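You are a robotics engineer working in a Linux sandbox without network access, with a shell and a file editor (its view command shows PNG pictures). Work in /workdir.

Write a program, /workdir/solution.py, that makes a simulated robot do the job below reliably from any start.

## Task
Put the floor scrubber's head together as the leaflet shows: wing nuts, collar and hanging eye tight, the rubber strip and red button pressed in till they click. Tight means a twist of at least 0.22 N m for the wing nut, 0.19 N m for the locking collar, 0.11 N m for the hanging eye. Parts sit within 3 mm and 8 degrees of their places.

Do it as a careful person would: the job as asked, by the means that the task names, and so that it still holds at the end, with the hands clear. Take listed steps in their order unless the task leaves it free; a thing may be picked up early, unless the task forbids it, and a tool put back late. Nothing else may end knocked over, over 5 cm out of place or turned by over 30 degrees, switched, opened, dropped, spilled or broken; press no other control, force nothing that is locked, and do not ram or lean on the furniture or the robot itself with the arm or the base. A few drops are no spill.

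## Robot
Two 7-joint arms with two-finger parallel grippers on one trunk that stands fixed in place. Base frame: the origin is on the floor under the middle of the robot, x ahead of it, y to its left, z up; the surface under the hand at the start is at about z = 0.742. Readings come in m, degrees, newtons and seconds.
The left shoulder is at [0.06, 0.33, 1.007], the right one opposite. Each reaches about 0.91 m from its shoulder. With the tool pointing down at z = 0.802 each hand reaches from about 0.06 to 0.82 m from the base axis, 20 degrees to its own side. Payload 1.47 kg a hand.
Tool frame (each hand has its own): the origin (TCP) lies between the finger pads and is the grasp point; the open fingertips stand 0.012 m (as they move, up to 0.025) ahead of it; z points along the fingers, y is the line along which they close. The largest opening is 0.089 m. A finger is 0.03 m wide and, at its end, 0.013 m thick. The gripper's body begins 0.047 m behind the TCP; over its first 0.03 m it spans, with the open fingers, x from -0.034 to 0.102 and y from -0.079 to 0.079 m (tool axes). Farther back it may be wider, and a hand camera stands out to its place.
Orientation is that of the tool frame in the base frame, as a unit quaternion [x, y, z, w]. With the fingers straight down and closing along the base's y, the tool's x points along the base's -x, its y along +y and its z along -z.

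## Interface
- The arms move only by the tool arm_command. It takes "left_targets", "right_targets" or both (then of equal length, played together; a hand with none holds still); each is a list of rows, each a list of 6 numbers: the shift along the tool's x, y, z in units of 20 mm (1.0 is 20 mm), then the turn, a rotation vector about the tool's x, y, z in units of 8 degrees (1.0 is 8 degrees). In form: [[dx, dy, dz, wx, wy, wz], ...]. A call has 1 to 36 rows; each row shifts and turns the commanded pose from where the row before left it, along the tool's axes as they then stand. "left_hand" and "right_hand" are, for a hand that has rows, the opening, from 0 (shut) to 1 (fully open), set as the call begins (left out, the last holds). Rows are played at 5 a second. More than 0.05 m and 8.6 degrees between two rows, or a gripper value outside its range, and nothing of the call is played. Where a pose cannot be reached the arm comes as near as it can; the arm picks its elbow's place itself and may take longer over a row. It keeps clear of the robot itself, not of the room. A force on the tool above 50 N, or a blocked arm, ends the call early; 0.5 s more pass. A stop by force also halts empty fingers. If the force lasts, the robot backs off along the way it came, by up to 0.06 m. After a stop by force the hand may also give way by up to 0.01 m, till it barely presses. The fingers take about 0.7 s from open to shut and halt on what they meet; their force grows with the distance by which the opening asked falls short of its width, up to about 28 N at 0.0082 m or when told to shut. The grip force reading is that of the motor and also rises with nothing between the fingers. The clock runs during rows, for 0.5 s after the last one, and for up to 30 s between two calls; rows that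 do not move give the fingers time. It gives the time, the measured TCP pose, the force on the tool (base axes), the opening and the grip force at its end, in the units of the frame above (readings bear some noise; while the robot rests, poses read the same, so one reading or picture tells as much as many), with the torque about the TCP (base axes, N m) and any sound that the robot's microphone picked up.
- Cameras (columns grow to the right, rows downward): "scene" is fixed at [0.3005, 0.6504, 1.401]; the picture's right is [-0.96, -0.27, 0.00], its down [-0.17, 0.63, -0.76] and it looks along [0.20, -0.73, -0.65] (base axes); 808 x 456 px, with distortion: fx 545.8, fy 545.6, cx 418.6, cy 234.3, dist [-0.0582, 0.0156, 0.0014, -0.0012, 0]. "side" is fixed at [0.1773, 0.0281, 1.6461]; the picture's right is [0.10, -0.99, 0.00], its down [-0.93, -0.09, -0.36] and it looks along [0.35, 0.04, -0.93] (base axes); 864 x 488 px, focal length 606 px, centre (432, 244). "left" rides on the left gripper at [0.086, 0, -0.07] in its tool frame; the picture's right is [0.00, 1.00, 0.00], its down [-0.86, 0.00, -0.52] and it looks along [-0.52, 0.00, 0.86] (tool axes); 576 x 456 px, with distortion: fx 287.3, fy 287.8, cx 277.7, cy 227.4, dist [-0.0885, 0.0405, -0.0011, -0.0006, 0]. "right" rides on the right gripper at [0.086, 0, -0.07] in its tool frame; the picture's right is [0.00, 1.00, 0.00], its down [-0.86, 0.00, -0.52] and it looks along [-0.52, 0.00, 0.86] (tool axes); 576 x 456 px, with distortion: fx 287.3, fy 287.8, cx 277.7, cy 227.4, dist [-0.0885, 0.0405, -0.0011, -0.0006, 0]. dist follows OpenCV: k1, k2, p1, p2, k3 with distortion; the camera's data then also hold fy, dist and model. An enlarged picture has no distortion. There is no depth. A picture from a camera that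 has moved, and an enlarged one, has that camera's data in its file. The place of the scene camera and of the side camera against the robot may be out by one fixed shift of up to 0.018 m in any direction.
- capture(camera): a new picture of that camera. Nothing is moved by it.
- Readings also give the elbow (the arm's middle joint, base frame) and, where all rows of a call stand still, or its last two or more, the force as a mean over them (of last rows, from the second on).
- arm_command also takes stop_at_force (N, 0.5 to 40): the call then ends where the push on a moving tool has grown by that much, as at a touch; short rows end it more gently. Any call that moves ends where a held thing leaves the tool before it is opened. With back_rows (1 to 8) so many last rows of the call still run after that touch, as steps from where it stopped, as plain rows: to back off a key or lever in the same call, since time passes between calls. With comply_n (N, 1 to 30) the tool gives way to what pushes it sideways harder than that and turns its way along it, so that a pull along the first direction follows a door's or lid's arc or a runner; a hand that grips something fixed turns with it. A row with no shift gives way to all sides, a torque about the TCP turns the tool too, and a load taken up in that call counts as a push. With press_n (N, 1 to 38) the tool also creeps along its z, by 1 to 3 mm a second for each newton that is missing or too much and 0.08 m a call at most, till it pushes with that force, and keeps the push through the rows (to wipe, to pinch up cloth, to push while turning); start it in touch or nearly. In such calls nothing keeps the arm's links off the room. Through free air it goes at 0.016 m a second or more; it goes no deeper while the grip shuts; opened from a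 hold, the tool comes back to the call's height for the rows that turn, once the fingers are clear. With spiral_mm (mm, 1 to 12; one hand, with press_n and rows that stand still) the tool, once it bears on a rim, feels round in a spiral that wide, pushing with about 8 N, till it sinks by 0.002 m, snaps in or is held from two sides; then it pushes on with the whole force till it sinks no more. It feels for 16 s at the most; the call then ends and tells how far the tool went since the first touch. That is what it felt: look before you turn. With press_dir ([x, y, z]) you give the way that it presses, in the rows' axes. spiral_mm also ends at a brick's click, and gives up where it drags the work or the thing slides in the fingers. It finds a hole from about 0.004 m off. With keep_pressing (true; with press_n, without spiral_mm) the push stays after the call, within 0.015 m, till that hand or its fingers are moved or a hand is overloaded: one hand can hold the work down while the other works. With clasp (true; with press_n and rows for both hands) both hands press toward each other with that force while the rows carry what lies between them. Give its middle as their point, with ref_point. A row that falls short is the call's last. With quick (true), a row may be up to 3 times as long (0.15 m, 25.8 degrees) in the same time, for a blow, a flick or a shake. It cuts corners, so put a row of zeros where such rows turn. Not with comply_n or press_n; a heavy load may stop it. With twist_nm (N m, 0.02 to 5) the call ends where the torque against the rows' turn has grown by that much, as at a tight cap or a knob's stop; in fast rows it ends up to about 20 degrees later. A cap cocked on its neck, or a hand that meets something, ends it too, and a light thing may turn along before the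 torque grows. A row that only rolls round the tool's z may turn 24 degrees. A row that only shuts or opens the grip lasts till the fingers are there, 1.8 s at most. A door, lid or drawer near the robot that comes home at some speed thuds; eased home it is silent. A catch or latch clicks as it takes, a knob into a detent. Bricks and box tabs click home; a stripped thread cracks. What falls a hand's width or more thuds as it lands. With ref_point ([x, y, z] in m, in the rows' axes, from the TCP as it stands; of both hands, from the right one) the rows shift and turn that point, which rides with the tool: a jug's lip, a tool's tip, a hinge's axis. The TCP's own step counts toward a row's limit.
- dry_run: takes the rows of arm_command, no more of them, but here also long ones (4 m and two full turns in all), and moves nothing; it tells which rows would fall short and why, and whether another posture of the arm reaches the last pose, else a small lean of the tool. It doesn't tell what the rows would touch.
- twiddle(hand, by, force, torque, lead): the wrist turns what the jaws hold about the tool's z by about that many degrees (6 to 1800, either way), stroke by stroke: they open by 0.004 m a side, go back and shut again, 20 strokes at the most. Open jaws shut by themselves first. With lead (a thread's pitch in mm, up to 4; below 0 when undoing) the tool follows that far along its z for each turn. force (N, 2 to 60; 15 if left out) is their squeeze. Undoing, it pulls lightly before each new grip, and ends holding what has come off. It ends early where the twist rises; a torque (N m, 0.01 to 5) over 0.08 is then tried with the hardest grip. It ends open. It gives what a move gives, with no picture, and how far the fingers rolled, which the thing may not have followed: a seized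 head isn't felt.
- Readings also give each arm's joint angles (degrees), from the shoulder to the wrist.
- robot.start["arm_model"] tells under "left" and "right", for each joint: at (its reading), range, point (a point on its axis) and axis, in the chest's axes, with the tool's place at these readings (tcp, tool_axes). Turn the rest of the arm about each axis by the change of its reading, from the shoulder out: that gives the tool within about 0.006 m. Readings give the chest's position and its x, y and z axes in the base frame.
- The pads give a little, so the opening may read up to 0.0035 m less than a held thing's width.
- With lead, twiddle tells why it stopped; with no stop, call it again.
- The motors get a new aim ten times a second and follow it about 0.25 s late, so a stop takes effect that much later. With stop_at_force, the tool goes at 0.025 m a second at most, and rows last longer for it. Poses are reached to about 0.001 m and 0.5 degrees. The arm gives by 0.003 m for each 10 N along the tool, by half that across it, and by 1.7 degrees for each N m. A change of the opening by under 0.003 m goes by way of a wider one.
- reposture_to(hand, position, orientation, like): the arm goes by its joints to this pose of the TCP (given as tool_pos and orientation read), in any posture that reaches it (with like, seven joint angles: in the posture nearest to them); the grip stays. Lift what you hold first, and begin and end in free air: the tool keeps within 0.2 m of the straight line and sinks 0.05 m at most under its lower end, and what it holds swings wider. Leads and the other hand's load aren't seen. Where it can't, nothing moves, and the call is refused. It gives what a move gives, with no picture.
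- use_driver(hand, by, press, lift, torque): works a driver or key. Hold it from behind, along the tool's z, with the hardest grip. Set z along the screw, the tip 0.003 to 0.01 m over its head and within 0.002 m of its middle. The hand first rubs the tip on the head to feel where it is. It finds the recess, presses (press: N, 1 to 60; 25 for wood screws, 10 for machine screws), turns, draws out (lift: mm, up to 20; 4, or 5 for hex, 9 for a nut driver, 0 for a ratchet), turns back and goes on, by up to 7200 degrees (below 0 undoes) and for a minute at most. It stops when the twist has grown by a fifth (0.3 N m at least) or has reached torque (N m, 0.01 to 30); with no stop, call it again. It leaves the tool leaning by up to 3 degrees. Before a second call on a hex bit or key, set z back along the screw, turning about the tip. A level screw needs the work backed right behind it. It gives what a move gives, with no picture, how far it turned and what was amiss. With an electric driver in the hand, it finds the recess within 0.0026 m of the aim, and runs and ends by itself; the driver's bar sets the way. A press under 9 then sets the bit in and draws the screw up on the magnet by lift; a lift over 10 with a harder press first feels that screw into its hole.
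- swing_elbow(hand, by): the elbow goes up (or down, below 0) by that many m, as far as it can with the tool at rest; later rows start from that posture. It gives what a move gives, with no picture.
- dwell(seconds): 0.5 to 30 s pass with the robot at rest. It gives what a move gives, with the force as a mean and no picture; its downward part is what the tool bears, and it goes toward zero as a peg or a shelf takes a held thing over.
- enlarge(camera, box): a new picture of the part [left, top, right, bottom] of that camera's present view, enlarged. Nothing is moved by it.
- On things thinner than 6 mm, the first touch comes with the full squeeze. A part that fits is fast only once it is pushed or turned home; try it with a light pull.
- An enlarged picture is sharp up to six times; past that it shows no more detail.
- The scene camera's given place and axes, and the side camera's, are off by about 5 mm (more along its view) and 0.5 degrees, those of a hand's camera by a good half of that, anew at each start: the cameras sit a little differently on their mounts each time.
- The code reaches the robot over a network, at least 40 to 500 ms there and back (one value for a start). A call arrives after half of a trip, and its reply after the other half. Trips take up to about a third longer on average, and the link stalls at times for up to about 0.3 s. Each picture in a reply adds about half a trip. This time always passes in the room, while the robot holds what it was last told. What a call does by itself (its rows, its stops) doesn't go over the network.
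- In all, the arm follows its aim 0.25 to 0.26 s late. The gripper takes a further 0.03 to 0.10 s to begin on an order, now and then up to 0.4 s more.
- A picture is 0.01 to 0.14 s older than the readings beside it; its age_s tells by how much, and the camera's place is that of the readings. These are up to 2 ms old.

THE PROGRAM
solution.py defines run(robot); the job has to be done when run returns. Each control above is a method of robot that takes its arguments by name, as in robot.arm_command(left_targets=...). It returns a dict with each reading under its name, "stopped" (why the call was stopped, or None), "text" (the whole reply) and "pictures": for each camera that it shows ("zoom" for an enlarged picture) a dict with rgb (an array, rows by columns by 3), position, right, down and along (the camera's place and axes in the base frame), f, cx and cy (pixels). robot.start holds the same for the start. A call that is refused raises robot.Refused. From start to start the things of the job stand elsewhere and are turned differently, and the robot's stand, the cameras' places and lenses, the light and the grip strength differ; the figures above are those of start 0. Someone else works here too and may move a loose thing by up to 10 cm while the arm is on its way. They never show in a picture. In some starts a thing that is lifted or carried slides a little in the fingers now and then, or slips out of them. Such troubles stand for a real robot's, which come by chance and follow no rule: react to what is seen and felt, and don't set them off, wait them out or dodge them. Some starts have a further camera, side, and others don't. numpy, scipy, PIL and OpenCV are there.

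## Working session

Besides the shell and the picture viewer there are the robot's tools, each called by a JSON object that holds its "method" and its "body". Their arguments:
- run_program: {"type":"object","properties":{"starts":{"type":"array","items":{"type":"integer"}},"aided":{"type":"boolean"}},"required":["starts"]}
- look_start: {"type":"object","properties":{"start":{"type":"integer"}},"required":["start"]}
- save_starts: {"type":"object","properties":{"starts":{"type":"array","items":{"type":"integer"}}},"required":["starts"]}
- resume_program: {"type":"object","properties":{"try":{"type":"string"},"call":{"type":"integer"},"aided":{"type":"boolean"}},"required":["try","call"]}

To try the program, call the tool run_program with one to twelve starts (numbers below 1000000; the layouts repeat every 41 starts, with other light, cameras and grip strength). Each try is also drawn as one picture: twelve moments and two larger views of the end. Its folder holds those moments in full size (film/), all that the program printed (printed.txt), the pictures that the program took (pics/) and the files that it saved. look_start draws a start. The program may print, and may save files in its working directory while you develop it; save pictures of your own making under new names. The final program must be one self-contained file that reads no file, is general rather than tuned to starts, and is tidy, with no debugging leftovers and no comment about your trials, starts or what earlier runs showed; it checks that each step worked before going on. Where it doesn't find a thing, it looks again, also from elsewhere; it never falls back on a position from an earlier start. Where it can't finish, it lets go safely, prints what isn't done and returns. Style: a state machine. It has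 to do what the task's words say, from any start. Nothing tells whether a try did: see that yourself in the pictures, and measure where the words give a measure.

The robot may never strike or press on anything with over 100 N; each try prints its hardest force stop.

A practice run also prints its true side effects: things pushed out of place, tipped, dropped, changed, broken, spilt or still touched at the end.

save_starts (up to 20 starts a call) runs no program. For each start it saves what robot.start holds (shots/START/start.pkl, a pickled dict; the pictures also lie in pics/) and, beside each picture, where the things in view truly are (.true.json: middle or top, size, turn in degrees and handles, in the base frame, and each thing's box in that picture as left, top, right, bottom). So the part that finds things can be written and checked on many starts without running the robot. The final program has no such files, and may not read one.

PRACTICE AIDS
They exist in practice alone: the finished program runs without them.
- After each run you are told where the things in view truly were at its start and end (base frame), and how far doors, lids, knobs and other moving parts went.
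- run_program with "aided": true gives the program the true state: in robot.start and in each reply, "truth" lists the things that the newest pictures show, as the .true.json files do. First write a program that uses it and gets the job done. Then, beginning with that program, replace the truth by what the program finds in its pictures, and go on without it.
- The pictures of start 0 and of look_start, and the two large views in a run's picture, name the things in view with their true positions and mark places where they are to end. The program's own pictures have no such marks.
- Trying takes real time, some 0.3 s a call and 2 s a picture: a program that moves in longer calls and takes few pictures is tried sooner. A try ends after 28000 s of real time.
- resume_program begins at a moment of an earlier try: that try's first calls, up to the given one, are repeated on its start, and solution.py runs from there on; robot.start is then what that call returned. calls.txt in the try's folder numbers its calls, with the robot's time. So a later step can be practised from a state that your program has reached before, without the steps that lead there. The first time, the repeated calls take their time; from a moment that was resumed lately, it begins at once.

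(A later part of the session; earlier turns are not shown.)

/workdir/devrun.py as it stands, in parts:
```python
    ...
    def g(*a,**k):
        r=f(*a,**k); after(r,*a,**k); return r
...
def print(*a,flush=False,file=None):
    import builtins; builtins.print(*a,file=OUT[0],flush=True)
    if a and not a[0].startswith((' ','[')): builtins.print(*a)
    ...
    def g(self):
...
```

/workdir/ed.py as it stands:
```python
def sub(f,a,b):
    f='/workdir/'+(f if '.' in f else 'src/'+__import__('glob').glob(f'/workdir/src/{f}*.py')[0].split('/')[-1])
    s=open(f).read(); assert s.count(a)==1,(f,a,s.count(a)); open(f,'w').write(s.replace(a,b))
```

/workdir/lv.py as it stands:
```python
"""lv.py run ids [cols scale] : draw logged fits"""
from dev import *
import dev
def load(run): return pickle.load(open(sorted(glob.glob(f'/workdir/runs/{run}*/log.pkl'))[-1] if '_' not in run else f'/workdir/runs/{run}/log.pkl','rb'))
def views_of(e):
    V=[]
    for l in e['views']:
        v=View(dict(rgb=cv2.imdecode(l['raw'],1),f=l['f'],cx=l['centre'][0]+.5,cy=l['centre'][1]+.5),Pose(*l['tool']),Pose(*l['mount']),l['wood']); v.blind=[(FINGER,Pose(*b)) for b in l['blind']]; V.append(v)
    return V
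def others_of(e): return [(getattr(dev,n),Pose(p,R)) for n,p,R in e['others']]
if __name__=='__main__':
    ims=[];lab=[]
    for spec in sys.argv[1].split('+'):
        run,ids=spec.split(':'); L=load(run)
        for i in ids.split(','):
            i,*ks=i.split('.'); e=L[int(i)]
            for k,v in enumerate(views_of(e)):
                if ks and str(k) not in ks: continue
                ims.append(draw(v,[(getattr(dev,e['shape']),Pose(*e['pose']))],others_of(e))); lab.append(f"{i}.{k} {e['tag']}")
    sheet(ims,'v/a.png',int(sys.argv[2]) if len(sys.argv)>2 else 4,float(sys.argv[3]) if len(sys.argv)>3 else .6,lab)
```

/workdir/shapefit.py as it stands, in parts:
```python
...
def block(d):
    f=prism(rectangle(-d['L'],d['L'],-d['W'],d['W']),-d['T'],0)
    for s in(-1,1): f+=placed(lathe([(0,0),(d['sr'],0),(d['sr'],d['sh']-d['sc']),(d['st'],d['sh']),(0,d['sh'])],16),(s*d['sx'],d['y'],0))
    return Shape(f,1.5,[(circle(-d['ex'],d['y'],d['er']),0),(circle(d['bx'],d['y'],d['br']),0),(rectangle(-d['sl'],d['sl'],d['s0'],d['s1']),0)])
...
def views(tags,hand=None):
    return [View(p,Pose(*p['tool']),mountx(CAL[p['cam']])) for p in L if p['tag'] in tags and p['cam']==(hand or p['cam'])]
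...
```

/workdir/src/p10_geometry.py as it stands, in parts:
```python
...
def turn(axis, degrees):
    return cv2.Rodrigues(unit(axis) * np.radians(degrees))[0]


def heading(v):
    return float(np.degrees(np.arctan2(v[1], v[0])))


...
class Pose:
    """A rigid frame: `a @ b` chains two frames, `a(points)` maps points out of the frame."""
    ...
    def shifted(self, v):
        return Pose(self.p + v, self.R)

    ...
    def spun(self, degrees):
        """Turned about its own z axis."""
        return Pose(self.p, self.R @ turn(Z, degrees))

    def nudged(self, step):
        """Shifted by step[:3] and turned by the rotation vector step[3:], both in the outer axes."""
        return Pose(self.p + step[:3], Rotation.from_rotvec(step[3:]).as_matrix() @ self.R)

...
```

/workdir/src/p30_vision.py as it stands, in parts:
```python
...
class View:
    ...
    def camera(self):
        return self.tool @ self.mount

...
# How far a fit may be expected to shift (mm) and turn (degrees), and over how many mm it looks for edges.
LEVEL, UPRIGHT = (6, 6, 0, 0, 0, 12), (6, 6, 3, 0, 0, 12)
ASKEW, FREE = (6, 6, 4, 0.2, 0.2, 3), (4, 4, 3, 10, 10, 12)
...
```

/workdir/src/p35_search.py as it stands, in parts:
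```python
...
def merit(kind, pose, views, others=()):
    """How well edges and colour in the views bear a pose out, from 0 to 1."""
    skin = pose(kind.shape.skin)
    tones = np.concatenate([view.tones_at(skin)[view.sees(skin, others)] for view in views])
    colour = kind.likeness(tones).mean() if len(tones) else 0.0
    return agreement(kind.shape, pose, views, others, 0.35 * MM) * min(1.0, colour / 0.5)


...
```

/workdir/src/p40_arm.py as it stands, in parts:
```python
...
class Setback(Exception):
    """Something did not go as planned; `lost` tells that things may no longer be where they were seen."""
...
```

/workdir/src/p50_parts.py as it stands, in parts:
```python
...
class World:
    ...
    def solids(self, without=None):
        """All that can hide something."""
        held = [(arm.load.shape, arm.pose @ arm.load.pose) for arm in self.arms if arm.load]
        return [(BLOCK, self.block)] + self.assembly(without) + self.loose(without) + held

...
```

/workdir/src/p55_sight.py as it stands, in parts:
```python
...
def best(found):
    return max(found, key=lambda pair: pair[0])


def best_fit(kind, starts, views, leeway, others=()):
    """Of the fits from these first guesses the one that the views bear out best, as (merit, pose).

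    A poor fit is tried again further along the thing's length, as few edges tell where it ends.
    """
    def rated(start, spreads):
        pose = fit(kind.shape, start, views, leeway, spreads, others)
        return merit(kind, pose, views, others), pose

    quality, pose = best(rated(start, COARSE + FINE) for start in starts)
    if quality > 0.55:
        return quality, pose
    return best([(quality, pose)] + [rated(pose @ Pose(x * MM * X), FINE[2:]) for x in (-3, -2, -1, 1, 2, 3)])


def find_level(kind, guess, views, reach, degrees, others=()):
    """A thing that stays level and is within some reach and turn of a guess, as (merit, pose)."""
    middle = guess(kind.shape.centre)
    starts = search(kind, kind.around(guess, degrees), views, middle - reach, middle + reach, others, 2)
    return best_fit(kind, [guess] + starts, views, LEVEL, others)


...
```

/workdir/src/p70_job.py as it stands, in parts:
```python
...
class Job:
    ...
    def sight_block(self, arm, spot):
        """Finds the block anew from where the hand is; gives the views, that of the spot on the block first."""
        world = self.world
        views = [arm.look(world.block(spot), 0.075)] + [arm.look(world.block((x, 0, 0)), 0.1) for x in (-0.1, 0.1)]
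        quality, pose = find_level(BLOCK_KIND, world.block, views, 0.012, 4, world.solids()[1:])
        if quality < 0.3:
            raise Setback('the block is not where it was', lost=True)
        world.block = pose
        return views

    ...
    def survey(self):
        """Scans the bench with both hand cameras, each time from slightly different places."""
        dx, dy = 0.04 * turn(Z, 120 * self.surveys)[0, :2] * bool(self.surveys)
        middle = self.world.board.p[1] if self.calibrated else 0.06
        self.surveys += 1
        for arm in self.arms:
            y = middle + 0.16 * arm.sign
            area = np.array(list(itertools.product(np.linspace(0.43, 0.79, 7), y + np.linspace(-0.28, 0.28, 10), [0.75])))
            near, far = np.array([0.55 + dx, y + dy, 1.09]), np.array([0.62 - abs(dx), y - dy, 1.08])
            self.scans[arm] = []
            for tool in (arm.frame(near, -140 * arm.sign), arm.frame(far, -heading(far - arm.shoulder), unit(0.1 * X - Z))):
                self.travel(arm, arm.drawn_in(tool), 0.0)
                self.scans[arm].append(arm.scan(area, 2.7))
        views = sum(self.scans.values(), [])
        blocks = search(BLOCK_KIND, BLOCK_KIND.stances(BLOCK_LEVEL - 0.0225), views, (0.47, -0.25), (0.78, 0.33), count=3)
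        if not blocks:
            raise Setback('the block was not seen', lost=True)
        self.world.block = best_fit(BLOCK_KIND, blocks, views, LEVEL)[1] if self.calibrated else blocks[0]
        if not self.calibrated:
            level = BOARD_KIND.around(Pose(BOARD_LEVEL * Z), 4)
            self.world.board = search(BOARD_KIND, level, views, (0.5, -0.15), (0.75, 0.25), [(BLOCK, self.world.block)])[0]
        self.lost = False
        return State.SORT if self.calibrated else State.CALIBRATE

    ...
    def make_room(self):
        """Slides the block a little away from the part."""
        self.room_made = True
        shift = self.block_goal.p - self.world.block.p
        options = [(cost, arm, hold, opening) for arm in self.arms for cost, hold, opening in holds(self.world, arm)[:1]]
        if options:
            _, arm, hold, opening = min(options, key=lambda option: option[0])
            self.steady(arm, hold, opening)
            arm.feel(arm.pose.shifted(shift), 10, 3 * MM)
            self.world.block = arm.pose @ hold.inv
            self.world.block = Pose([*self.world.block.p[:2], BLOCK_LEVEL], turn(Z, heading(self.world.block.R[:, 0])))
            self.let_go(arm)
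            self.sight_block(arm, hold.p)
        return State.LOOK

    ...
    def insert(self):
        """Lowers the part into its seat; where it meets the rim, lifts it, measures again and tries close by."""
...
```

View /workdir/v/a.png

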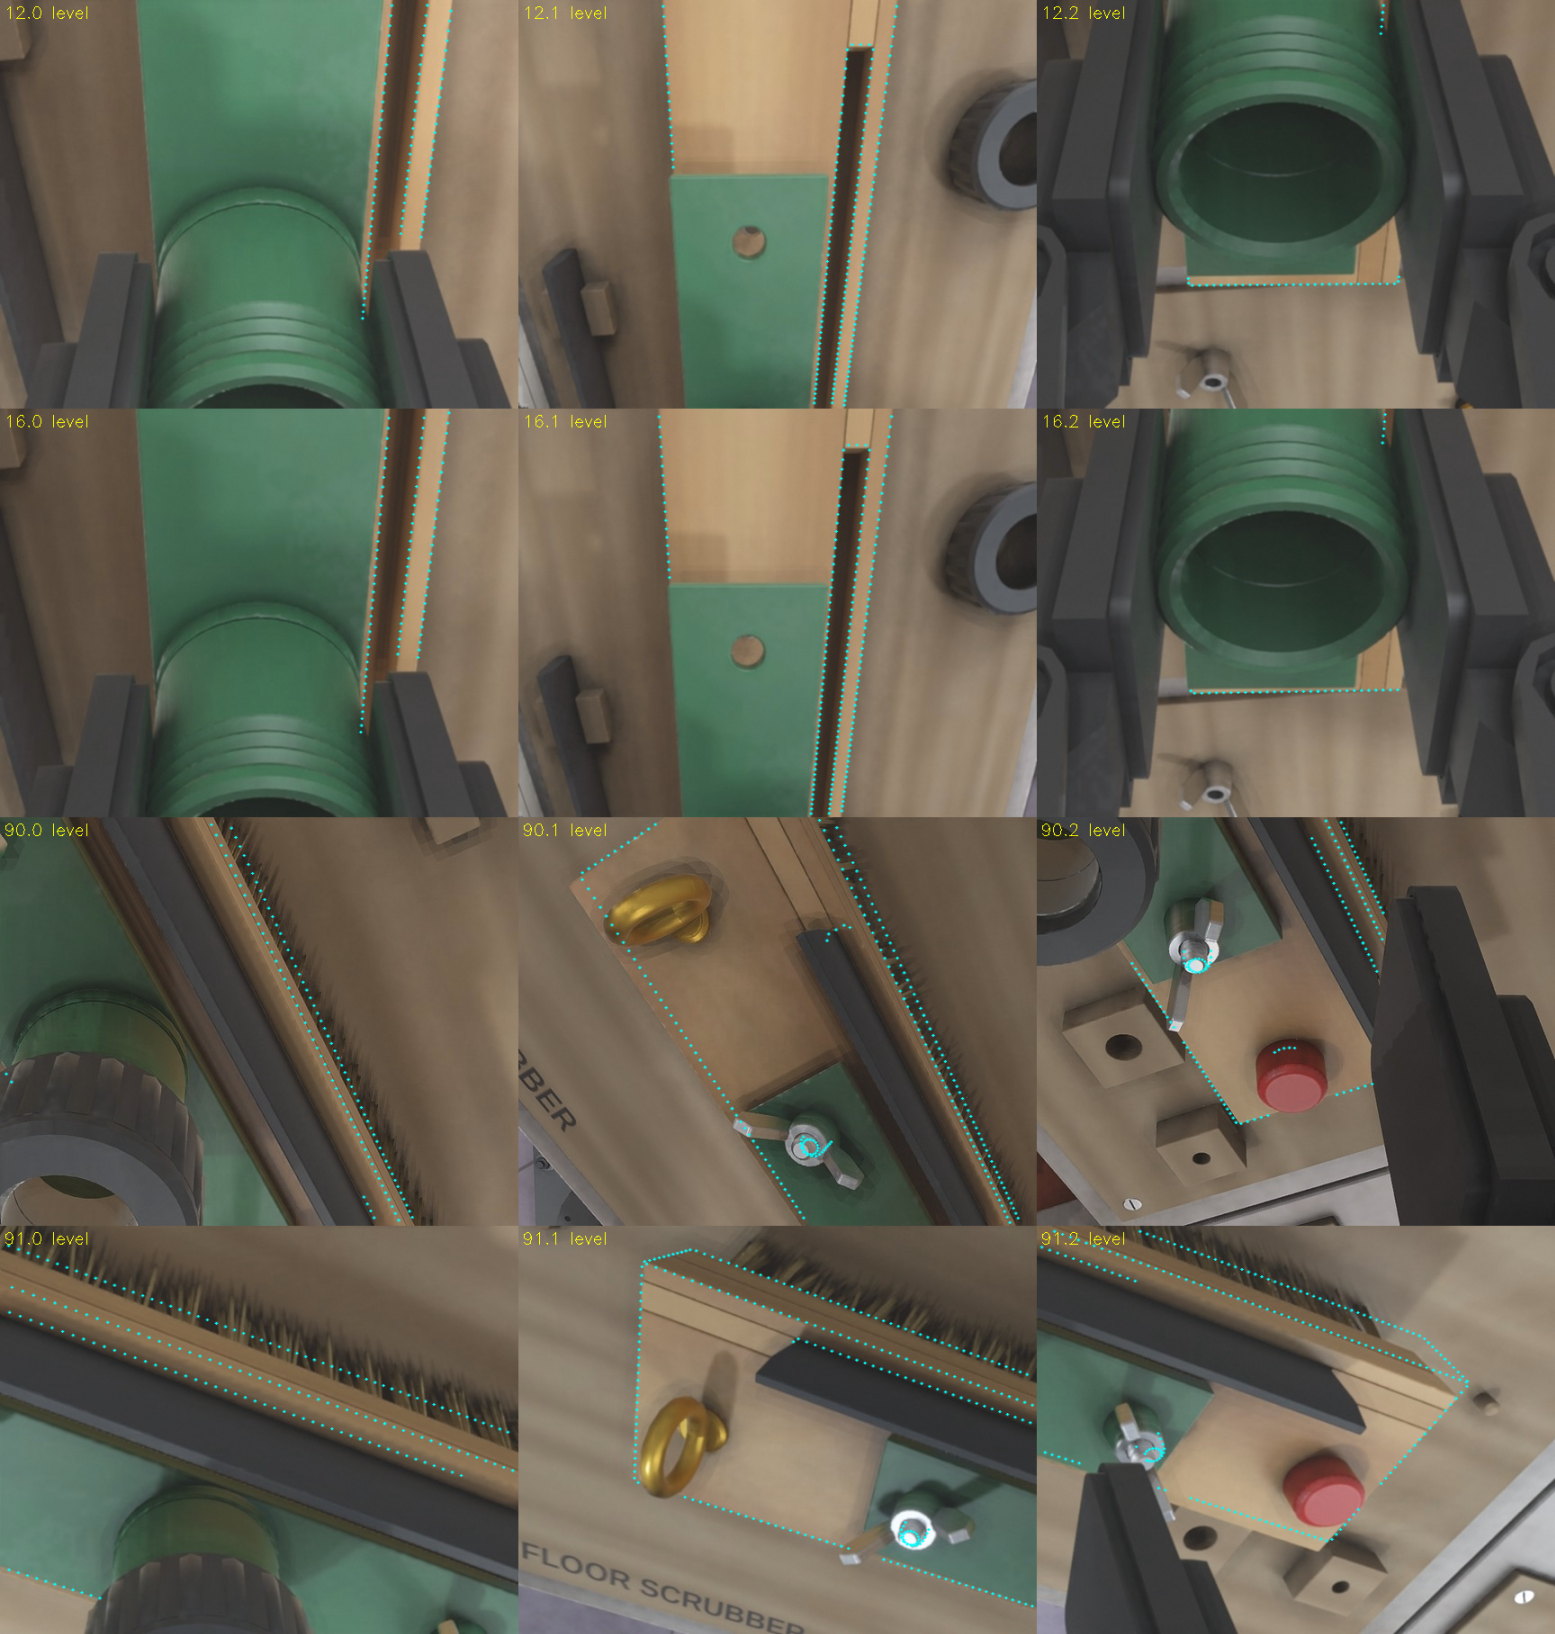

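```bash
cd /workdir && cat > /tmp/t12.py <<'EOF'
import sys; sys.path.insert(0,'/workdir')
from lv import *
for run,ids in (('029_start7',(84,85,86,87,88,89,90,91)),('029_start4',(12,16,20,22))):
    L=load(run)
    for i in ids:
        e=L[i]
        if e['shape']!='BLOCK': continue
        V=views_of(e);O=others_of(e);p=Pose(*e['pose'])
        for lee in ((6,6,4,3,1,3),(6,6,1,0.3,0.1,3)):
            q,r=best_fit(BLOCK_KIND,[p]+[p@Pose().nudged(np.r_[0,0,0,np.radians(a),0,0]) for a in (-3,3)]*(lee[3]>1),V,lee,O); d=p.inv@r
            print(run,i,'%.2f->%.2f'%(merit(BLOCK_KIND,p,V,O),q),d.p*1000,Rotation.from_matrix(d.R).as_rotvec(degrees=True))
EOF
python /tmp/t12.py; tail -32 runs/029_start7/dev.txt; ls runs/029_start7; cat runs/029_start7/printed.txt | tail -20
```

```text
029_start7 84 0.65->0.68 [-0.11 -0.04 -0.18] [ 1.09 -0.38 -0.06]
029_start7 84 0.65->0.59 [-0.04 -0.05  0.41] [-0.02  0.02  0.01]
029_start7 85 0.68->0.67 [-0.03  0.1   0.4 ] [-1.77  0.02  0.02]
029_start7 85 0.68->0.59 [-0.02 -0.07  0.49] [-0.01  0.12  0.02]
029_start7 88 0.60->0.61 [ 0.09  0.01 -0.24] [ 0.42  0.44 -0.02]
029_start7 88 0.60->0.61 [0.05 0.01 0.07] [ 0.01  0.17 -0.02]
029_start7 90 0.25->0.27 [ 0.3  -0.43  0.81] [-3.68 -0.02  0.99]
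029_start7 90 0.25->0.26 [ 0.05 -0.48 -0.17] [ 0.01  0.04 -0.01]
029_start7 91 0.30->0.46 [-0.82 -2.31 -0.32] [-0.1  -0.41 -0.91]
029_start7 91 0.30->0.46 [-0.44 -2.27 -0.16] [-0.02 -0.18 -1.  ]
029_start4 12 0.27->0.56 [0.49 0.03 0.02] [-0.38  0.15  0.02]
029_start4 12 0.27->0.56 [ 0.49  0.01 -0.04] [-0.04  0.13  0.02]
029_start4 16 0.26->0.56 [ 0.65  0.04 -0.18] [0.03 0.12 0.03]
029_start4 16 0.26->0.56 [ 0.64  0.04 -0.19] [-0.03  0.11  0.03]
029_start4 20 0.47->0.53 [-0.18  0.57 -1.19] [-0.36  0.32  0.11]
029_start4 20 0.47->0.53 [-0.22  0.39 -0.57] [-0.01 -0.02  0.05]
029_start4 22 0.54->0.49 [ 0.06 -0.03  0.53] [-0.39 -0.1  -0.02]
029_start4 22 0.54->0.49 [ 0.06 -0.04  0.48] [-0.04  0.01 -0.01]
      part #86 q0.42 [660.11 140.34 744.01] yaw 89.8 tilt 0.0 err[0.11 0.34 0.01] tt0
[1117s real 1710 sim 1428 c634] PLAN rubber strip
[1117s real 1716 sim 1428 c635] PICK rubber strip
      left cost 11.3 w6.0 point in tool [-5.    0.   22.17] lean 8 picklean 8 spin -69 (0, 0) side 1
      feel 3 free off [-0.68  0.24  0.04] F [ 0.2 -0.9  1. ] 
      feel 2.5 free off [-0.18  0.04  0.34] F [-0.4  0.1  0.3] 
      grip w 6.1 ff 26.9
      hand #87 q0.33 d[-0.08 -0.4  -0.12] r[-0.09  0.23  0.15] err[ 0.09 -0.41  0.67] tt0
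[1136s real 1726 sim 1436 c646] CARRY rubber strip
      BLOCK #88 q0.61 moved [-0.55 -0.44] -0.18
      hand #89 q0.36 d[ 0.05  0.02 -0.1 ] r[-0.4   2.2  -0.04] err[-0.38  0.04  0.86] tt2
[1146s real 1739 sim 1447 c653] INSERT_STRIP rubber strip
      feel 2 TOUCH off [-0.29  0.28  5.49] F [0.5 0.5 0.2] held [ 3.08 -1.58 10.37] yaw -0.0 tilt 11.5
      !! left arm_command  ['heard: snap']
      feel 7 free off [0.33 0.58 1.51] F [-0.8  0.7  3.2] held [-2.88  0.57 -9.82] yaw 0.1 tilt 0.3
[1166s real 1769 sim 1476 c661] CHECK rubber strip
      BLOCK #90 q0.29 moved [-3.19 -0.98] 0.57
      left j [23.8 28.8  3.9 87.6 -2.3 63.8 92.6] p [598.9  58.1 908.4] aimgap 0.2 F [ 0.6  0.6 -0.1]
      right j [-13.1  11.3  -8.7  91.4   1.9  77.4  -1.4] p [ 560.7 -520.5 1038.2] aimgap 0.7 F [ 0.6 -0.3  0.8]
rubber strip, check: the block is not where it was
[1168s real 1774 sim 1481 c665] RECOVER rubber strip
[1171s real 1776 sim 1482 c666] SURVEY rubber strip
[1204s real 1829 sim 1523 c693] SORT rubber strip
[1204s real 1829 sim 1523 c693] CHOOSE rubber strip
[1204s real 1829 sim 1523 c693] CHECK rubber strip
      BLOCK #91 q0.31 moved [-0.63 -0.06] -0.59
      reposture_to right [ -8.3  11.4 -14.1] [-19.7  11.1  -1.3]
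      BLOCK #92 q0.49 moved [-0.16 -1.87] -1.35
      seated #93 q0.37 [ 0.24 -0.23 -9.53] yaw 0.2 tilt 0.8 err[ 0.03 -0.57  0.46] tt0
[1230s real 1855 sim 1547 c703] CHOOSE rubber strip
[1230s real 1855 sim 1547 c703] FINISH rubber strip
The scrubber head is put together.
calls.txt
dev.txt
film
film.png
log.pkl
pics
printed.txt
solution.py
red button, pick: the fingers met something on the way down
rubber strip, check: the block is not where it was
The scrubber head is put together.
```

```bash
cd /workdir && cat > /tmp/e1.py <<'EOF'
import sys; sys.path.insert(0,'/workdir')
from ed import sub
sub('p55','''    A poor fit is tried again further along the thing's length, as few edges tell where it ends.
    """
    def rated(start, spreads):
        pose = fit(kind.shape, start, views, leeway, spreads, others)
        return merit(kind, pose, views, others), pose

    quality, pose = best(rated(start, COARSE + FINE) for start in starts)
    if quality > 0.55:
        return quality, pose
    return best([(quality, pose)] + [rated(pose @ Pose(x * MM * X), FINE[2:]) for x in (-3, -2, -1, 1, 2, 3)])
''','''    A poor fit may have caught on an edge beside the right one, and is tried again from a little way off.
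    """
    def rated(start, spreads):
        pose = fit(kind.shape, start, views, leeway, spreads, others)
        return merit(kind, pose, views, others), pose

    quality, pose = best(rated(start, COARSE + FINE) for start in starts)
    sideways = [Pose(y * MM * Y).spun(yaw) for y in (-2, 0, 2) for yaw in (-1, 0, 1)]
    for steps in (sideways, [Pose(x * MM * X) for x in (-3, -1.5, 1.5, 3)]):
        if quality < 0.55:
            quality, pose = best([(quality, pose)] + [rated(pose @ step, FINE[1:]) for step in steps])
    return quality, pose


def levelled(pose, level):
    return Pose([*pose.p[:2], level], turn(Z, heading(pose.R[:, 0])))
''')
sub('p55','''    return best_fit(kind, [guess] + starts, views, LEVEL, others)
''','''    quality, pose = best_fit(kind, [guess] + starts, views, LEVEL, others)
    return quality, levelled(pose, guess.p[2])
''')
sub('p30','LEVEL, UPRIGHT = (6, 6, 0, 0, 0, 12)','LEVEL, UPRIGHT = (6, 6, 0.2, 0.06, 0.06, 12)')
sub('p70','''        self.world.block = best_fit(BLOCK_KIND, blocks, views, LEVEL)[1] if self.calibrated else blocks[0]
        if not self.calibrated:
''','''        if self.calibrated:
            self.world.block = levelled(best_fit(BLOCK_KIND, blocks, views, LEVEL)[1], BLOCK_LEVEL)
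        else:
            self.world.block = blocks[0]
''')
sub('p70','''            self.world.block = arm.pose @ hold.inv
            self.world.block = Pose([*self.world.block.p[:2], BLOCK_LEVEL], turn(Z, heading(self.world.block.R[:, 0])))
''','''            self.world.block = levelled(arm.pose @ hold.inv, BLOCK_LEVEL)
''')
EOF
python /tmp/e1.py; cat > /tmp/t13.py <<'EOF'
import sys; sys.path.insert(0,'/workdir')
from lv import *
for run in sys.argv[1:]:
    L=load(run); out=[]
    for i,e in enumerate(L):
        if e['tag']=='level' and e['shape']=='BLOCK' and i>7:
            V=views_of(e); O=others_of(e); p=Pose(*e['pose']); g=Pose(*e['guess'])
            t0=time.time(); q,r=find_level(BLOCK_KIND,g,V,.012,4,O); d=p.inv@r; q0=merit(BLOCK_KIND,p,V,O)
            out.append((q0,q,time.time()-t0))
            if q<.45 or np.abs(d.p).max()>.3*MM: print(run,i,'q%.2f -> %.2f'%(q0,q),d.p[:2]*1000,'%.2f'%heading(d.R[:,0]),'from guess',(g.inv@r).p[:2]*1000,'%.2f'%heading((g.inv@r).R[:,0]),'%.1fs'%(time.time()-t0),flush=True)
    print(run,np.mean(out,0),np.min(out,0))
EOF
(python /tmp/t13.py 029_start4 029_start26 > /tmp/o1 &  python /tmp/t13.py 029_start7 028_start21 > /tmp/o2; wait); cat /tmp/o1 /tmp/o2
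```

```text
029_start4 12 q0.27 -> 0.38 [ 0.05 -1.84] -1.14 from guess [ 0.11 -1.29] -1.15 2.4s
029_start4 16 q0.26 -> 0.41 [ 0.31 -1.36] -0.92 from guess [-0.81 -1.02] -0.45 3.4s
029_start4 20 q0.47 -> 0.53 [-0.15  0.33] 0.06 from guess [-0.98  1.19] -0.04 6.6s
029_start4 41 q0.29 -> 0.71 [-1.03  0.27] -0.12 from guess [-1.79  0.64] 0.05 0.9s
029_start4 60 q0.51 -> 0.51 [-0.44 -0.02] 0.00 from guess [-0.57 -0.13] 0.14 2.9s
029_start4 76 q0.60 -> 0.59 [-0.12  0.75] 0.19 from guess [0.13 0.14] -0.37 0.6s
029_start4 78 q0.67 -> 0.69 [-0.03  0.45] 0.12 from guess [-0.13  0.65] 0.26 0.7s
029_start4 90 q0.62 -> 0.66 [0.07 0.58] -0.20 from guess [-0.31 -0.22] 0.28 0.4s
029_start4 94 q0.67 -> 0.64 [0.04 0.35] -0.12 from guess [-0.23  0.06] -0.08 0.5s
029_start4 105 q0.39 -> 0.41 [-0.12 -0.01] 0.02 from guess [-0.15 -0.15] 0.39 2.0s
029_start4 108 q0.38 -> 0.38 [-0.03  0.  ] 0.01 from guess [-0.55 -1.72] 0.67 2.1s
029_start4 111 q0.36 -> 0.38 [-0.12 -0.  ] 0.03 from guess [-0.41 -0.06] 0.10 3.1s
029_start4 114 q0.36 -> 0.35 [-0.07  0.  ] 0.02 from guess [0.17 0.08] 0.05 3.9s
029_start4 122 q0.43 -> 0.42 [ 0.07 -0.  ] -0.01 from guess [3.94 0.71] 0.00 4.0s
029_start4 [0.57 0.61 1.52] [0.26 0.35 0.36]
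029_start26 21 q0.70 -> 0.74 [ 0.57 -0.23] -0.01 from guess [0.47 0.52] 0.01 1.7s
029_start26 50 q0.47 -> 0.46 [ 0.35 -0.05] -0.01 from guess [ 0.6 -0. ] 0.16 2.9s
029_start26 74 q0.48 -> 0.56 [-0.35 -0.05] 0.03 from guess [ 0.14 -0.17] 0.11 1.1s
029_start26 [0.64 0.66 1.81] [0.46 0.46 0.44]
029_start7 90 q0.25 -> 0.46 [-0.17 -1.8 ] 0.99 from guess [-3.34 -2.78] 1.56 3.0s
029_start7 91 q0.30 -> 0.45 [-0.22 -2.23] -1.04 from guess [-0.87 -2.29] -1.63 2.3s
029_start7 [0.64 0.66 1.25] [0.25 0.45 0.36]
028_start21 12 q0.38 -> 0.56 [ 0.81 -0.06] 0.02 from guess [0.23 0.  ] -0.11 2.3s
028_start21 14 q0.45 -> 0.60 [ 0.61 -0.09] 0.01 from guess [ 0.78 -0.19] -0.02 1.2s
028_start21 28 q0.73 -> 0.75 [ 0.33 -0.05] 0.01 from guess [ 0.15 -0.34] 0.21 1.7s
028_start21 77 q0.53 -> 0.69 [ 0.34 -0.05] 0.01 from guess [-0.07  0.09] -0.34 1.8s
028_start21 85 q0.53 -> 0.76 [-0.51 -0.05] -0.01 from guess [ 0.17 -0.48] -0.04 1.2s
028_start21 [0.63 0.66 1.41] [0.38 0.5  0.36]
```

```bash
cd /workdir && cat > /tmp/t14.py <<'EOF'
import sys; sys.path.insert(0,'/workdir')
from lv import *
for lee in ((6,6,0.2,0.06,0.06,12),(6,6,0.3,0.1,0.1,12),(6,6,0.5,0.15,0.15,12),(6,6,1,0.1,0.1,12)):
  print(lee)
  for run,ids in (('029_start4',(12,16,20,41,76,90)),('028_start21',(12,14))):
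    L=load(run)
    for i in ids:
        e=L[i];V=views_of(e);O=others_of(e);g=Pose(*e['guess']); out=[]
        for st,sp in [(g,COARSE+FINE)]+[(Pose(*e['pose'])@Pose(x*MM*X),FINE[1:]) for x in(-1.5,1.5,3)]:
            r=fit(BLOCK,st,V,lee,sp,O); d=g.inv@r; out.append('%.2f %s %.2f'%(merit(BLOCK_KIND,r,V,O),d.p*1000,heading(d.R[:,0])))
        print(run,i,' | '.join(out))
EOF
python /tmp/t14.py; python lv.py 029_start4:41,76,90 3 0.8
```

```text
(6, 6, 0.2, 0.06, 0.06, 12)
029_start4 12 0.28 [0.07 0.54 0.03] -0.01 | 0.27 [0.05 0.54 0.04] -0.01 | 0.31 [ 0.18  0.55 -0.01] -0.01 | 0.44 [1.45 0.53 0.07] -0.01
029_start4 16 0.27 [-1.09  0.34 -0.03] 0.47 | 0.25 [-2.89  0.32 -0.01] 0.47 | 0.27 [-1.09  0.34 -0.03] 0.47 | 0.25 [ 1.68  0.36 -0.  ] 0.47
029_start4 20 0.52 [-0.91  1.15 -0.19] -0.03 | 0.16 [-2.03  1.15 -0.18] -0.02 | 0.18 [ 0.94  1.15 -0.18] -0.03 | 0.17 [ 1.44  1.14 -0.18] -0.03
029_start4 41 0.71 [-1.79  0.64 -0.29] 0.05 | 0.71 [-1.79  0.64 -0.29] 0.05 | 0.33 [-0.53  0.49  0.07] 0.05 | 0.20 [ 1.64  0.55 -0.05] 0.05
029_start4 76 0.59 [ 0.13  0.14 -0.64] -0.37 | 0.59 [ 0.13  0.14 -0.64] -0.37 | 0.56 [ 0.51  0.12 -0.65] -0.39 | 0.19 [ 3.4   0.11 -0.64] -0.39
029_start4 90 0.66 [-0.31 -0.22 -0.5 ] 0.28 | 0.66 [-0.31 -0.22 -0.5 ] 0.28 | 0.66 [-0.31 -0.22 -0.5 ] 0.28 | 0.24 [ 2.78 -0.17 -0.54] 0.27
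028_start21 12 0.47 [0.11 0.03 0.15] -0.13 | 0.44 [-0.69  0.06 -0.  ] -0.14 | 0.28 [-0.37  0.05  0.06] -0.13 | 0.49 [0.13 0.03 0.15] -0.13
028_start21 14 0.60 [ 0.77 -0.19  0.44] -0.02 | 0.60 [ 0.77 -0.19  0.44] -0.02 | 0.60 [ 0.78 -0.19  0.44] -0.02 | 0.61 [ 0.79 -0.19  0.44] -0.02
(6, 6, 0.3, 0.1, 0.1, 12)
029_start4 12 0.54 [ 0.49  0.57 -0.09] 0.00 | 0.28 [0.11 0.54 0.04] -0.01 | 0.43 [ 0.34  0.56 -0.04] -0.00 | 0.44 [1.44 0.52 0.11] -0.02
029_start4 16 0.53 [-0.59  0.39 -0.2 ] 0.49 | 0.25 [-2.89  0.32 -0.02] 0.47 | 0.53 [-0.59  0.39 -0.2 ] 0.49 | 0.25 [ 1.68  0.36 -0.  ] 0.47
029_start4 20 0.53 [-0.97  1.18 -0.29] -0.04 | 0.16 [-2.09  1.17 -0.28] -0.04 | 0.18 [ 0.92  1.17 -0.28] -0.04 | 0.17 [ 1.4   1.16 -0.28] -0.04
029_start4 41 0.72 [-1.81  0.62 -0.27] 0.02 | 0.73 [-1.81  0.62 -0.27] 0.02 | 0.33 [-0.47  0.49  0.06] 0.06 | 0.29 [0.86 0.34 0.42] 0.08
029_start4 76 0.56 [ 0.1   0.32 -0.91] -0.39 | 0.56 [ 0.1   0.32 -0.91] -0.39 | 0.55 [ 0.56  0.31 -0.91] -0.39 | 0.19 [ 3.56  0.29 -0.91] -0.41
029_start4 90 0.64 [-0.26 -0.1  -0.79] 0.30 | 0.64 [-0.26 -0.1  -0.79] 0.30 | 0.64 [-0.25 -0.09 -0.8 ] 0.30 | 0.24 [ 2.81 -0.04 -0.86] 0.30
028_start21 12 0.55 [0.2  0.01 0.22] -0.12 | 0.45 [-0.71  0.06  0.01] -0.14 | 0.55 [0.2  0.01 0.22] -0.12 | 0.55 [0.2  0.01 0.22] -0.12
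028_start21 14 0.62 [ 0.9  -0.21  0.6 ] -0.01 | 0.62 [ 0.9  -0.21  0.6 ] -0.01 | 0.62 [ 0.9  -0.21  0.6 ] -0.01 | 0.62 [ 0.91 -0.21  0.6 ] -0.01
(6, 6, 0.5, 0.15, 0.15, 12)
029_start4 12 0.55 [ 0.52  0.57 -0.07] 0.01 | 0.55 [ 0.52  0.57 -0.07] 0.01 | 0.55 [ 0.53  0.57 -0.07] 0.01 | 0.45 [1.43 0.52 0.14] -0.02
029_start4 16 0.56 [-0.53  0.39 -0.21] 0.50 | 0.25 [-2.88  0.32 -0.02] 0.47 | 0.54 [-0.57  0.39 -0.19] 0.49 | 0.25 [ 1.67  0.36 -0.  ] 0.47
029_start4 20 0.53 [-1.02  1.21 -0.42] -0.05 | 0.16 [-2.1   1.19 -0.42] -0.05 | 0.18 [ 0.9   1.19 -0.4 ] -0.05 | 0.17 [ 1.35  1.19 -0.4 ] -0.05
029_start4 41 0.73 [-1.82  0.62 -0.28] 0.01 | 0.73 [-1.82  0.62 -0.28] 0.01 | 0.33 [-0.3   0.54 -0.01] 0.09 | 0.31 [1.42 0.32 0.51] 0.13
029_start4 76 0.53 [ 0.07  0.45 -1.14] -0.41 | 0.53 [ 0.07  0.45 -1.14] -0.41 | 0.54 [ 0.54  0.44 -1.13] -0.39 | 0.19 [ 3.66  0.42 -1.14] -0.41
029_start4 90 0.57 [-0.17  0.06 -1.18] 0.30 | 0.58 [-0.18  0.06 -1.18] 0.30 | 0.57 [-0.16  0.07 -1.19] 0.30 | 0.25 [ 2.88  0.1  -1.22] 0.30
028_start21 12 0.56 [0.23 0.   0.27] -0.11 | 0.45 [-0.73  0.05  0.02] -0.14 | 0.56 [0.24 0.   0.27] -0.11 | 0.56 [0.24 0.   0.27] -0.11
028_start21 14 0.61 [ 0.98 -0.23  0.72] -0.02 | 0.61 [ 0.98 -0.23  0.72] -0.02 | 0.61 [ 0.98 -0.23  0.72] -0.02 | 0.59 [ 1.08 -0.24  0.75] -0.01
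(6, 6, 1, 0.1, 0.1, 12)
029_start4 12 0.55 [ 0.5   0.58 -0.11] 0.01 | 0.26 [-0.2   0.51  0.17] -0.02 | 0.55 [ 0.5   0.58 -0.12] 0.01 | 0.44 [1.43 0.51 0.16] -0.02
029_start4 16 0.55 [-0.55  0.4  -0.26] 0.49 | 0.25 [-2.86  0.33 -0.03] 0.47 | 0.55 [-0.55  0.4  -0.26] 0.49 | 0.25 [ 1.68  0.36 -0.  ] 0.47
029_start4 20 0.53 [-1.05  1.25 -0.6 ] -0.05 | 0.16 [-2.15  1.24 -0.6 ] -0.05 | 0.18 [ 0.88  1.24 -0.58] -0.05 | 0.17 [ 1.34  1.24 -0.59] -0.05
029_start4 41 0.72 [-1.83  0.66 -0.33] 0.04 | 0.72 [-1.83  0.66 -0.33] 0.04 | 0.33 [-0.42  0.45  0.13] 0.04 | 0.30 [1.2  0.16 0.77] 0.03
029_start4 76 0.53 [ 0.07  0.54 -1.25] -0.35 | 0.53 [ 0.07  0.54 -1.25] -0.35 | 0.53 [ 0.54  0.53 -1.23] -0.35 | 0.19 [ 3.68  0.51 -1.25] -0.36
029_start4 90 0.55 [-0.15  0.13 -1.32] 0.29 | 0.56 [-0.16  0.13 -1.31] 0.29 | 0.55 [-0.15  0.14 -1.32] 0.29 | 0.25 [ 2.89  0.16 -1.35] 0.29
028_start21 12 0.56 [ 0.22 -0.01  0.31] -0.11 | 0.45 [-0.71  0.05  0.01] -0.14 | 0.56 [ 0.22 -0.01  0.31] -0.11 | 0.56 [ 0.23 -0.01  0.31] -0.11
028_start21 14 0.61 [ 1.03 -0.24  0.79] -0.02 | 0.61 [ 1.03 -0.24  0.79] -0.02 | 0.60 [ 1.03 -0.24  0.8 ] -0.02 | 0.59 [ 1.1  -0.25  0.82] -0.02
```

View /workdir/v/a.png

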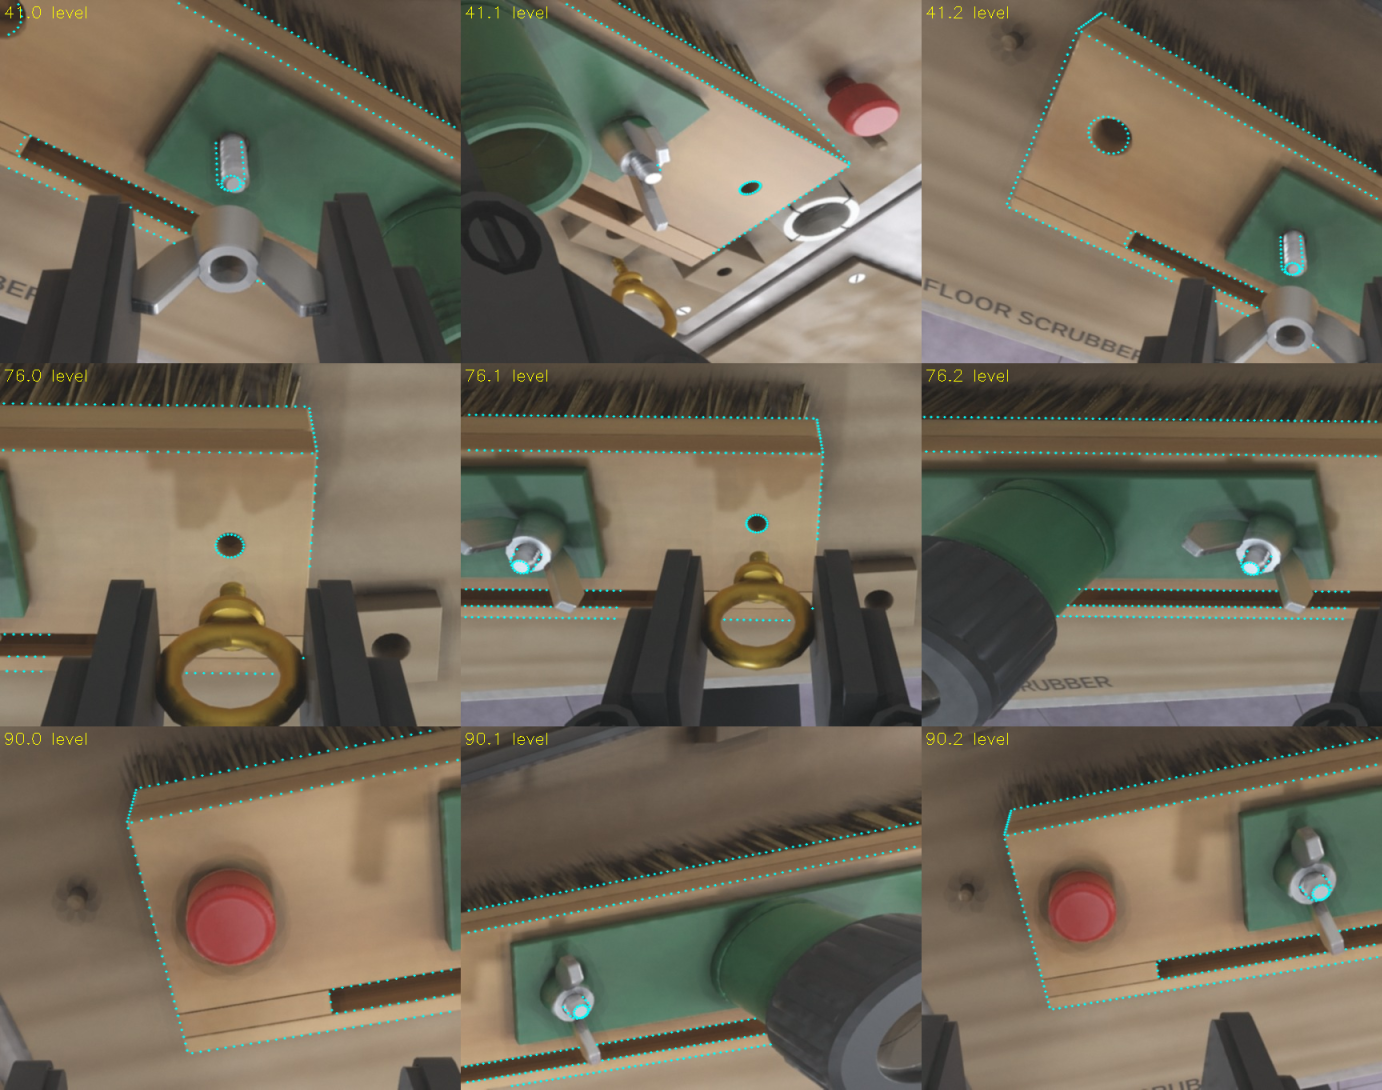

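```bash
cd /workdir && python - <<'EOF'
import sys; sys.path.insert(0,'/workdir')
from ed import sub
sub('p30','LEVEL, UPRIGHT = (6, 6, 0.2, 0.06, 0.06, 12)','LEVEL, UPRIGHT = (6, 6, 0, 0.15, 0.15, 12)')
sub('p55','''    for steps in (sideways, [Pose(x * MM * X) for x in (-3, -1.5, 1.5, 3)]):
''','''    for steps in ([Pose(x * MM * X) for x in (-3, -1.5, 1.5, 3)], sideways):
''')
sub('p55','''        if quality < 0.55:
            quality, pose = best([(quality, pose)] + [rated(pose @ step, FINE[1:]) for step in steps])
''','''        if quality < 0.5:
            retried = best(rated(pose @ step, FINE[1:]) for step in steps)
            quality, pose = retried if retried[0] > quality + 0.05 else (quality, pose)
''')
EOF
(python /tmp/t13.py 029_start4 029_start26 > /tmp/o1 &  python /tmp/t13.py 029_start7 028_start21 > /tmp/o2; wait); cat /tmp/o1 /tmp/o2
```

```text
029_start4 12 q0.27 -> 0.54 [0.43 0.  ] 0.02 from guess [0.5  0.56] 0.01 0.9s
029_start4 16 q0.26 -> 0.40 [ 0.24 -1.6 ] -1.07 from guess [-0.89 -1.27] -0.60 3.9s
029_start4 41 q0.29 -> 0.72 [-0.99  0.09] -0.23 from guess [-1.75  0.46] -0.06 1.1s
029_start4 88 q0.53 -> 0.54 [-0.    0.31] -0.08 from guess [-0.01 -0.28] 0.02 0.9s
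029_start4 90 q0.62 -> 0.66 [0.05 0.4 ] -0.14 from guess [-0.32 -0.39] 0.33 0.5s
029_start4 105 q0.39 -> 0.40 [-0.06 -0.01] 0.02 from guess [-0.09 -0.15] 0.38 2.2s
029_start4 108 q0.38 -> 0.38 [-0.01  0.  ] 0.01 from guess [-0.53 -1.72] 0.67 2.3s
029_start4 111 q0.36 -> 0.37 [ 0.06 -0.01] 0.01 from guess [-0.23 -0.07] 0.08 2.4s
029_start4 114 q0.36 -> 0.36 [-0.01 -0.  ] 0.01 from guess [0.22 0.08] 0.03 2.4s
029_start4 120 q0.44 -> 0.44 [ 0.01 -0.  ] -0.01 from guess [-0.44  0.97] 0.10 2.1s
029_start4 122 q0.43 -> 0.44 [0.05 0.01] -0.01 from guess [3.91 0.72] -0.00 3.1s
029_start4 [0.57 0.6  1.39] [0.26 0.36 0.35]
029_start26 21 q0.70 -> 0.70 [ 0.31 -0.05] 0.05 from guess [0.2 0.7] 0.08 1.8s
029_start26 50 q0.47 -> 0.71 [-0.39 -0.  ] -0.02 from guess [-0.15  0.04] 0.14 1.0s
029_start26 74 q0.48 -> 0.58 [-0.37 -0.03] 0.06 from guess [ 0.12 -0.15] 0.14 0.7s
029_start26 [0.64 0.66 1.75] [0.46 0.47 0.47]
029_start7 90 q0.25 -> 0.43 [-0.18 -1.77] 0.98 from guess [-3.36 -2.75] 1.54 2.9s
029_start7 91 q0.30 -> 0.45 [-0.24 -2.21] -1.04 from guess [-0.89 -2.27] -1.63 2.5s
029_start7 [0.64 0.66 1.3 ] [0.25 0.43 0.38]
028_start21 12 q0.38 -> 0.48 [ 0.72 -0.  ] 0.01 from guess [0.14 0.05] -0.13 2.1s
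028_start21 [0.63 0.65 1.38] [0.38 0.48 0.36]
```

```bash
cd /workdir && python - <<'EOF'
import sys; sys.path.insert(0,'/workdir')
from ed import sub
sub('p30','LEVEL, UPRIGHT = (6, 6, 0, 0.15, 0.15, 12)','LEVEL, UPRIGHT = (6, 6, 0.3, 0.12, 0.12, 12)')
sub('p55','''def find_level(kind, guess, views, reach, degrees, others=()):
    """A thing that stays level and is within some reach and turn of a guess, as (merit, pose)."""
''','''def find_level(kind, guess, views, reach, degrees, others=(), spot=(0, 0, 0)):
    """A thing that stays level and is within some reach and turn of a guess, as (merit, pose).

    The fit may tip and sink a little. It is then set level again so that a spot on it stays on its line of sight.
    """
''')
sub('p55','''    return quality, levelled(pose, guess.p[2])
''','''    level, sight = levelled(pose, guess.p[2]), pose(spot) - views[0].camera.p
    miss = pose(spot) - level(spot)
    return quality, level.shifted(miss - sight * miss[2] / sight[2])
''')
sub('p70','world.block, views, 0.012, 4, world.solids()[1:])','world.block, views, 0.012, 4, world.solids()[1:], spot)')
sub('p70','''        if quality < 0.3:
            raise Setback('the block is not''','''        if quality < 0.3 - 0.025 * self.setbacks:
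            raise Setback('the block is not''')
EOF
sed -i 's/hook(.find_level.,lambda r,kind,guess,views,reach,deg,others=():/hook('"'"'find_level'"'"',lambda r,kind,guess,views,reach,deg,others=(),spot=0:/' devrun.py; grep -n "find_level" devrun.py
cat > /tmp/t13.py <<'EOF'
import sys; sys.path.insert(0,'/workdir')
from lv import *
for run in sys.argv[1:]:
    L=load(run); out=[]
    for i,e in enumerate(L):
        if e['tag']=='level' and e['shape']=='BLOCK' and i>7:
            V=views_of(e); O=others_of(e); p=Pose(*e['pose']); g=Pose(*e['guess'])
            v=V[0]; ray=v.camera.R@np.r_[(v.size/2-v.centre)/v.f,1]; spot=g.inv(v.camera.p+ray*(.806-v.camera.p[2])/ray[2])
            t0=time.time(); q,r=find_level(BLOCK_KIND,g,V,.012,4,O,spot); d=p.inv@r; q0=merit(BLOCK_KIND,p,V,O); dd=d(spot)-spot
            out.append((q0,q,time.time()-t0,np.linalg.norm(dd)*1000))
            if q<.45 or np.abs(dd).max()>.25*MM: print(run,i,'q%.2f -> %.2f'%(q0,q),dd*1000,'%.2f'%heading(d.R[:,0]),'from guess',(g.inv@r).p[:2]*1000,'%.2f'%heading((g.inv@r).R[:,0]),'%.1fs'%(time.time()-t0),flush=True)
    print(run,np.mean(out,0),np.min(out,0))
EOF
(python /tmp/t13.py 029_start4 029_start26 > /tmp/o1 &  python /tmp/t13.py 029_start7 028_start21 > /tmp/o2; wait); cat /tmp/o1 /tmp/o2
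```

```text
31:hook('find_level',lambda r,kind,guess,views,reach,deg,others=(),spot=0:P(SH[id(kind.shape)],'#%d'%note('level',kind.shape,r[1],views,others,guess),'q%.2f'%r[0],'moved',(guess.inv@r[1]).p[:2]*1000,'%.2f'%heading((guess.inv@r[1]).R[:,0])))
029_start4 12 q0.27 -> 0.55 [ 0.4   0.03 -0.  ] 0.02 from guess [0.47 0.58] 0.01 0.8s
029_start4 16 q0.26 -> 0.54 [ 0.47  0.04 -0.  ] 0.02 from guess [-0.67  0.38] 0.49 0.9s
029_start4 20 q0.47 -> 0.53 [-0.3   0.24  0.  ] 0.05 from guess [-1.14  1.09] -0.05 3.0s
029_start4 41 q0.29 -> 0.73 [-1.03 -0.02 -0.  ] -0.16 from guess [-1.78  0.51] 0.01 0.6s
029_start4 105 q0.39 -> 0.40 [-0.1  -0.01 -0.  ] 0.02 from guess [-0.13 -0.16] 0.39 2.9s
029_start4 108 q0.38 -> 0.38 [-0.02 -0.   -0.  ] 0.02 from guess [-0.54 -1.73] 0.68 2.8s
029_start4 111 q0.36 -> 0.38 [-0.03 -0.   -0.  ] 0.02 from guess [-0.31 -0.07] 0.10 3.4s
029_start4 114 q0.36 -> 0.35 [-0.06  0.   -0.  ] 0.03 from guess [0.19 0.08] 0.05 3.7s
029_start4 122 q0.43 -> 0.42 [ 0.11  0.02 -0.  ] -0.01 from guess [3.98 0.73] -0.00 4.3s
029_start4 [0.57 0.61 1.46 0.13] [0.26 0.35 0.39 0.01]
029_start26 21 q0.70 -> 0.74 [ 0.31 -0.14 -0.  ] -0.03 from guess [0.21 0.58] -0.00 1.7s
029_start26 27 q0.50 -> 0.43 [-0.21  0.09 -0.  ] 0.02 from guess [-0.72 -0.66] 0.25 7.4s
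029_start26 50 q0.47 -> 0.62 [-0.36 -0.04 -0.  ] -0.02 from guess [-0.12 -0.01] 0.15 1.1s
029_start26 74 q0.48 -> 0.56 [-0.42  0.   -0.  ] 0.05 from guess [ 0.06 -0.02] 0.13 1.1s
029_start26 90 q0.71 -> 0.76 [-0.27 -0.03 -0.  ] 0.04 from guess [-0.1  -0.54] 0.15 1.4s
029_start26 104 q0.72 -> 0.76 [-0.27 -0.04 -0.  ] 0.05 from guess [-0.79  0.06] -0.20 1.3s
029_start26 111 q0.46 -> 0.50 [-0.25 -0.05 -0.  ] 0.02 from guess [0.14 0.34] -0.07 0.4s
029_start26 [0.64 0.66 1.48 0.11] [0.46 0.43 0.43 0.  ]
029_start7 90 q0.25 -> 0.46 [-0.64 -1.79 -0.  ] 0.99 from guess [-3.44 -2.74] 1.56 3.8s
029_start7 91 q0.30 -> 0.45 [ 0.12 -2.19 -0.  ] -1.03 from guess [-0.94 -2.25] -1.63 3.4s
029_start7 [0.64 0.66 1.36 0.16] [0.25 0.45 0.43 0.02]
028_start21 12 q0.38 -> 0.55 [ 0.65 -0.05 -0.  ] 0.02 from guess [0.07 0.01] -0.12 0.8s
028_start21 14 q0.45 -> 0.62 [ 0.43 -0.1  -0.  ] 0.02 from guess [ 0.6  -0.19] -0.01 1.4s
028_start21 85 q0.53 -> 0.77 [-0.32 -0.06 -0.  ] -0.02 from guess [ 0.37 -0.49] -0.04 1.2s
028_start21 [0.63 0.67 1.24 0.08] [0.38 0.5  0.36 0.  ]
```

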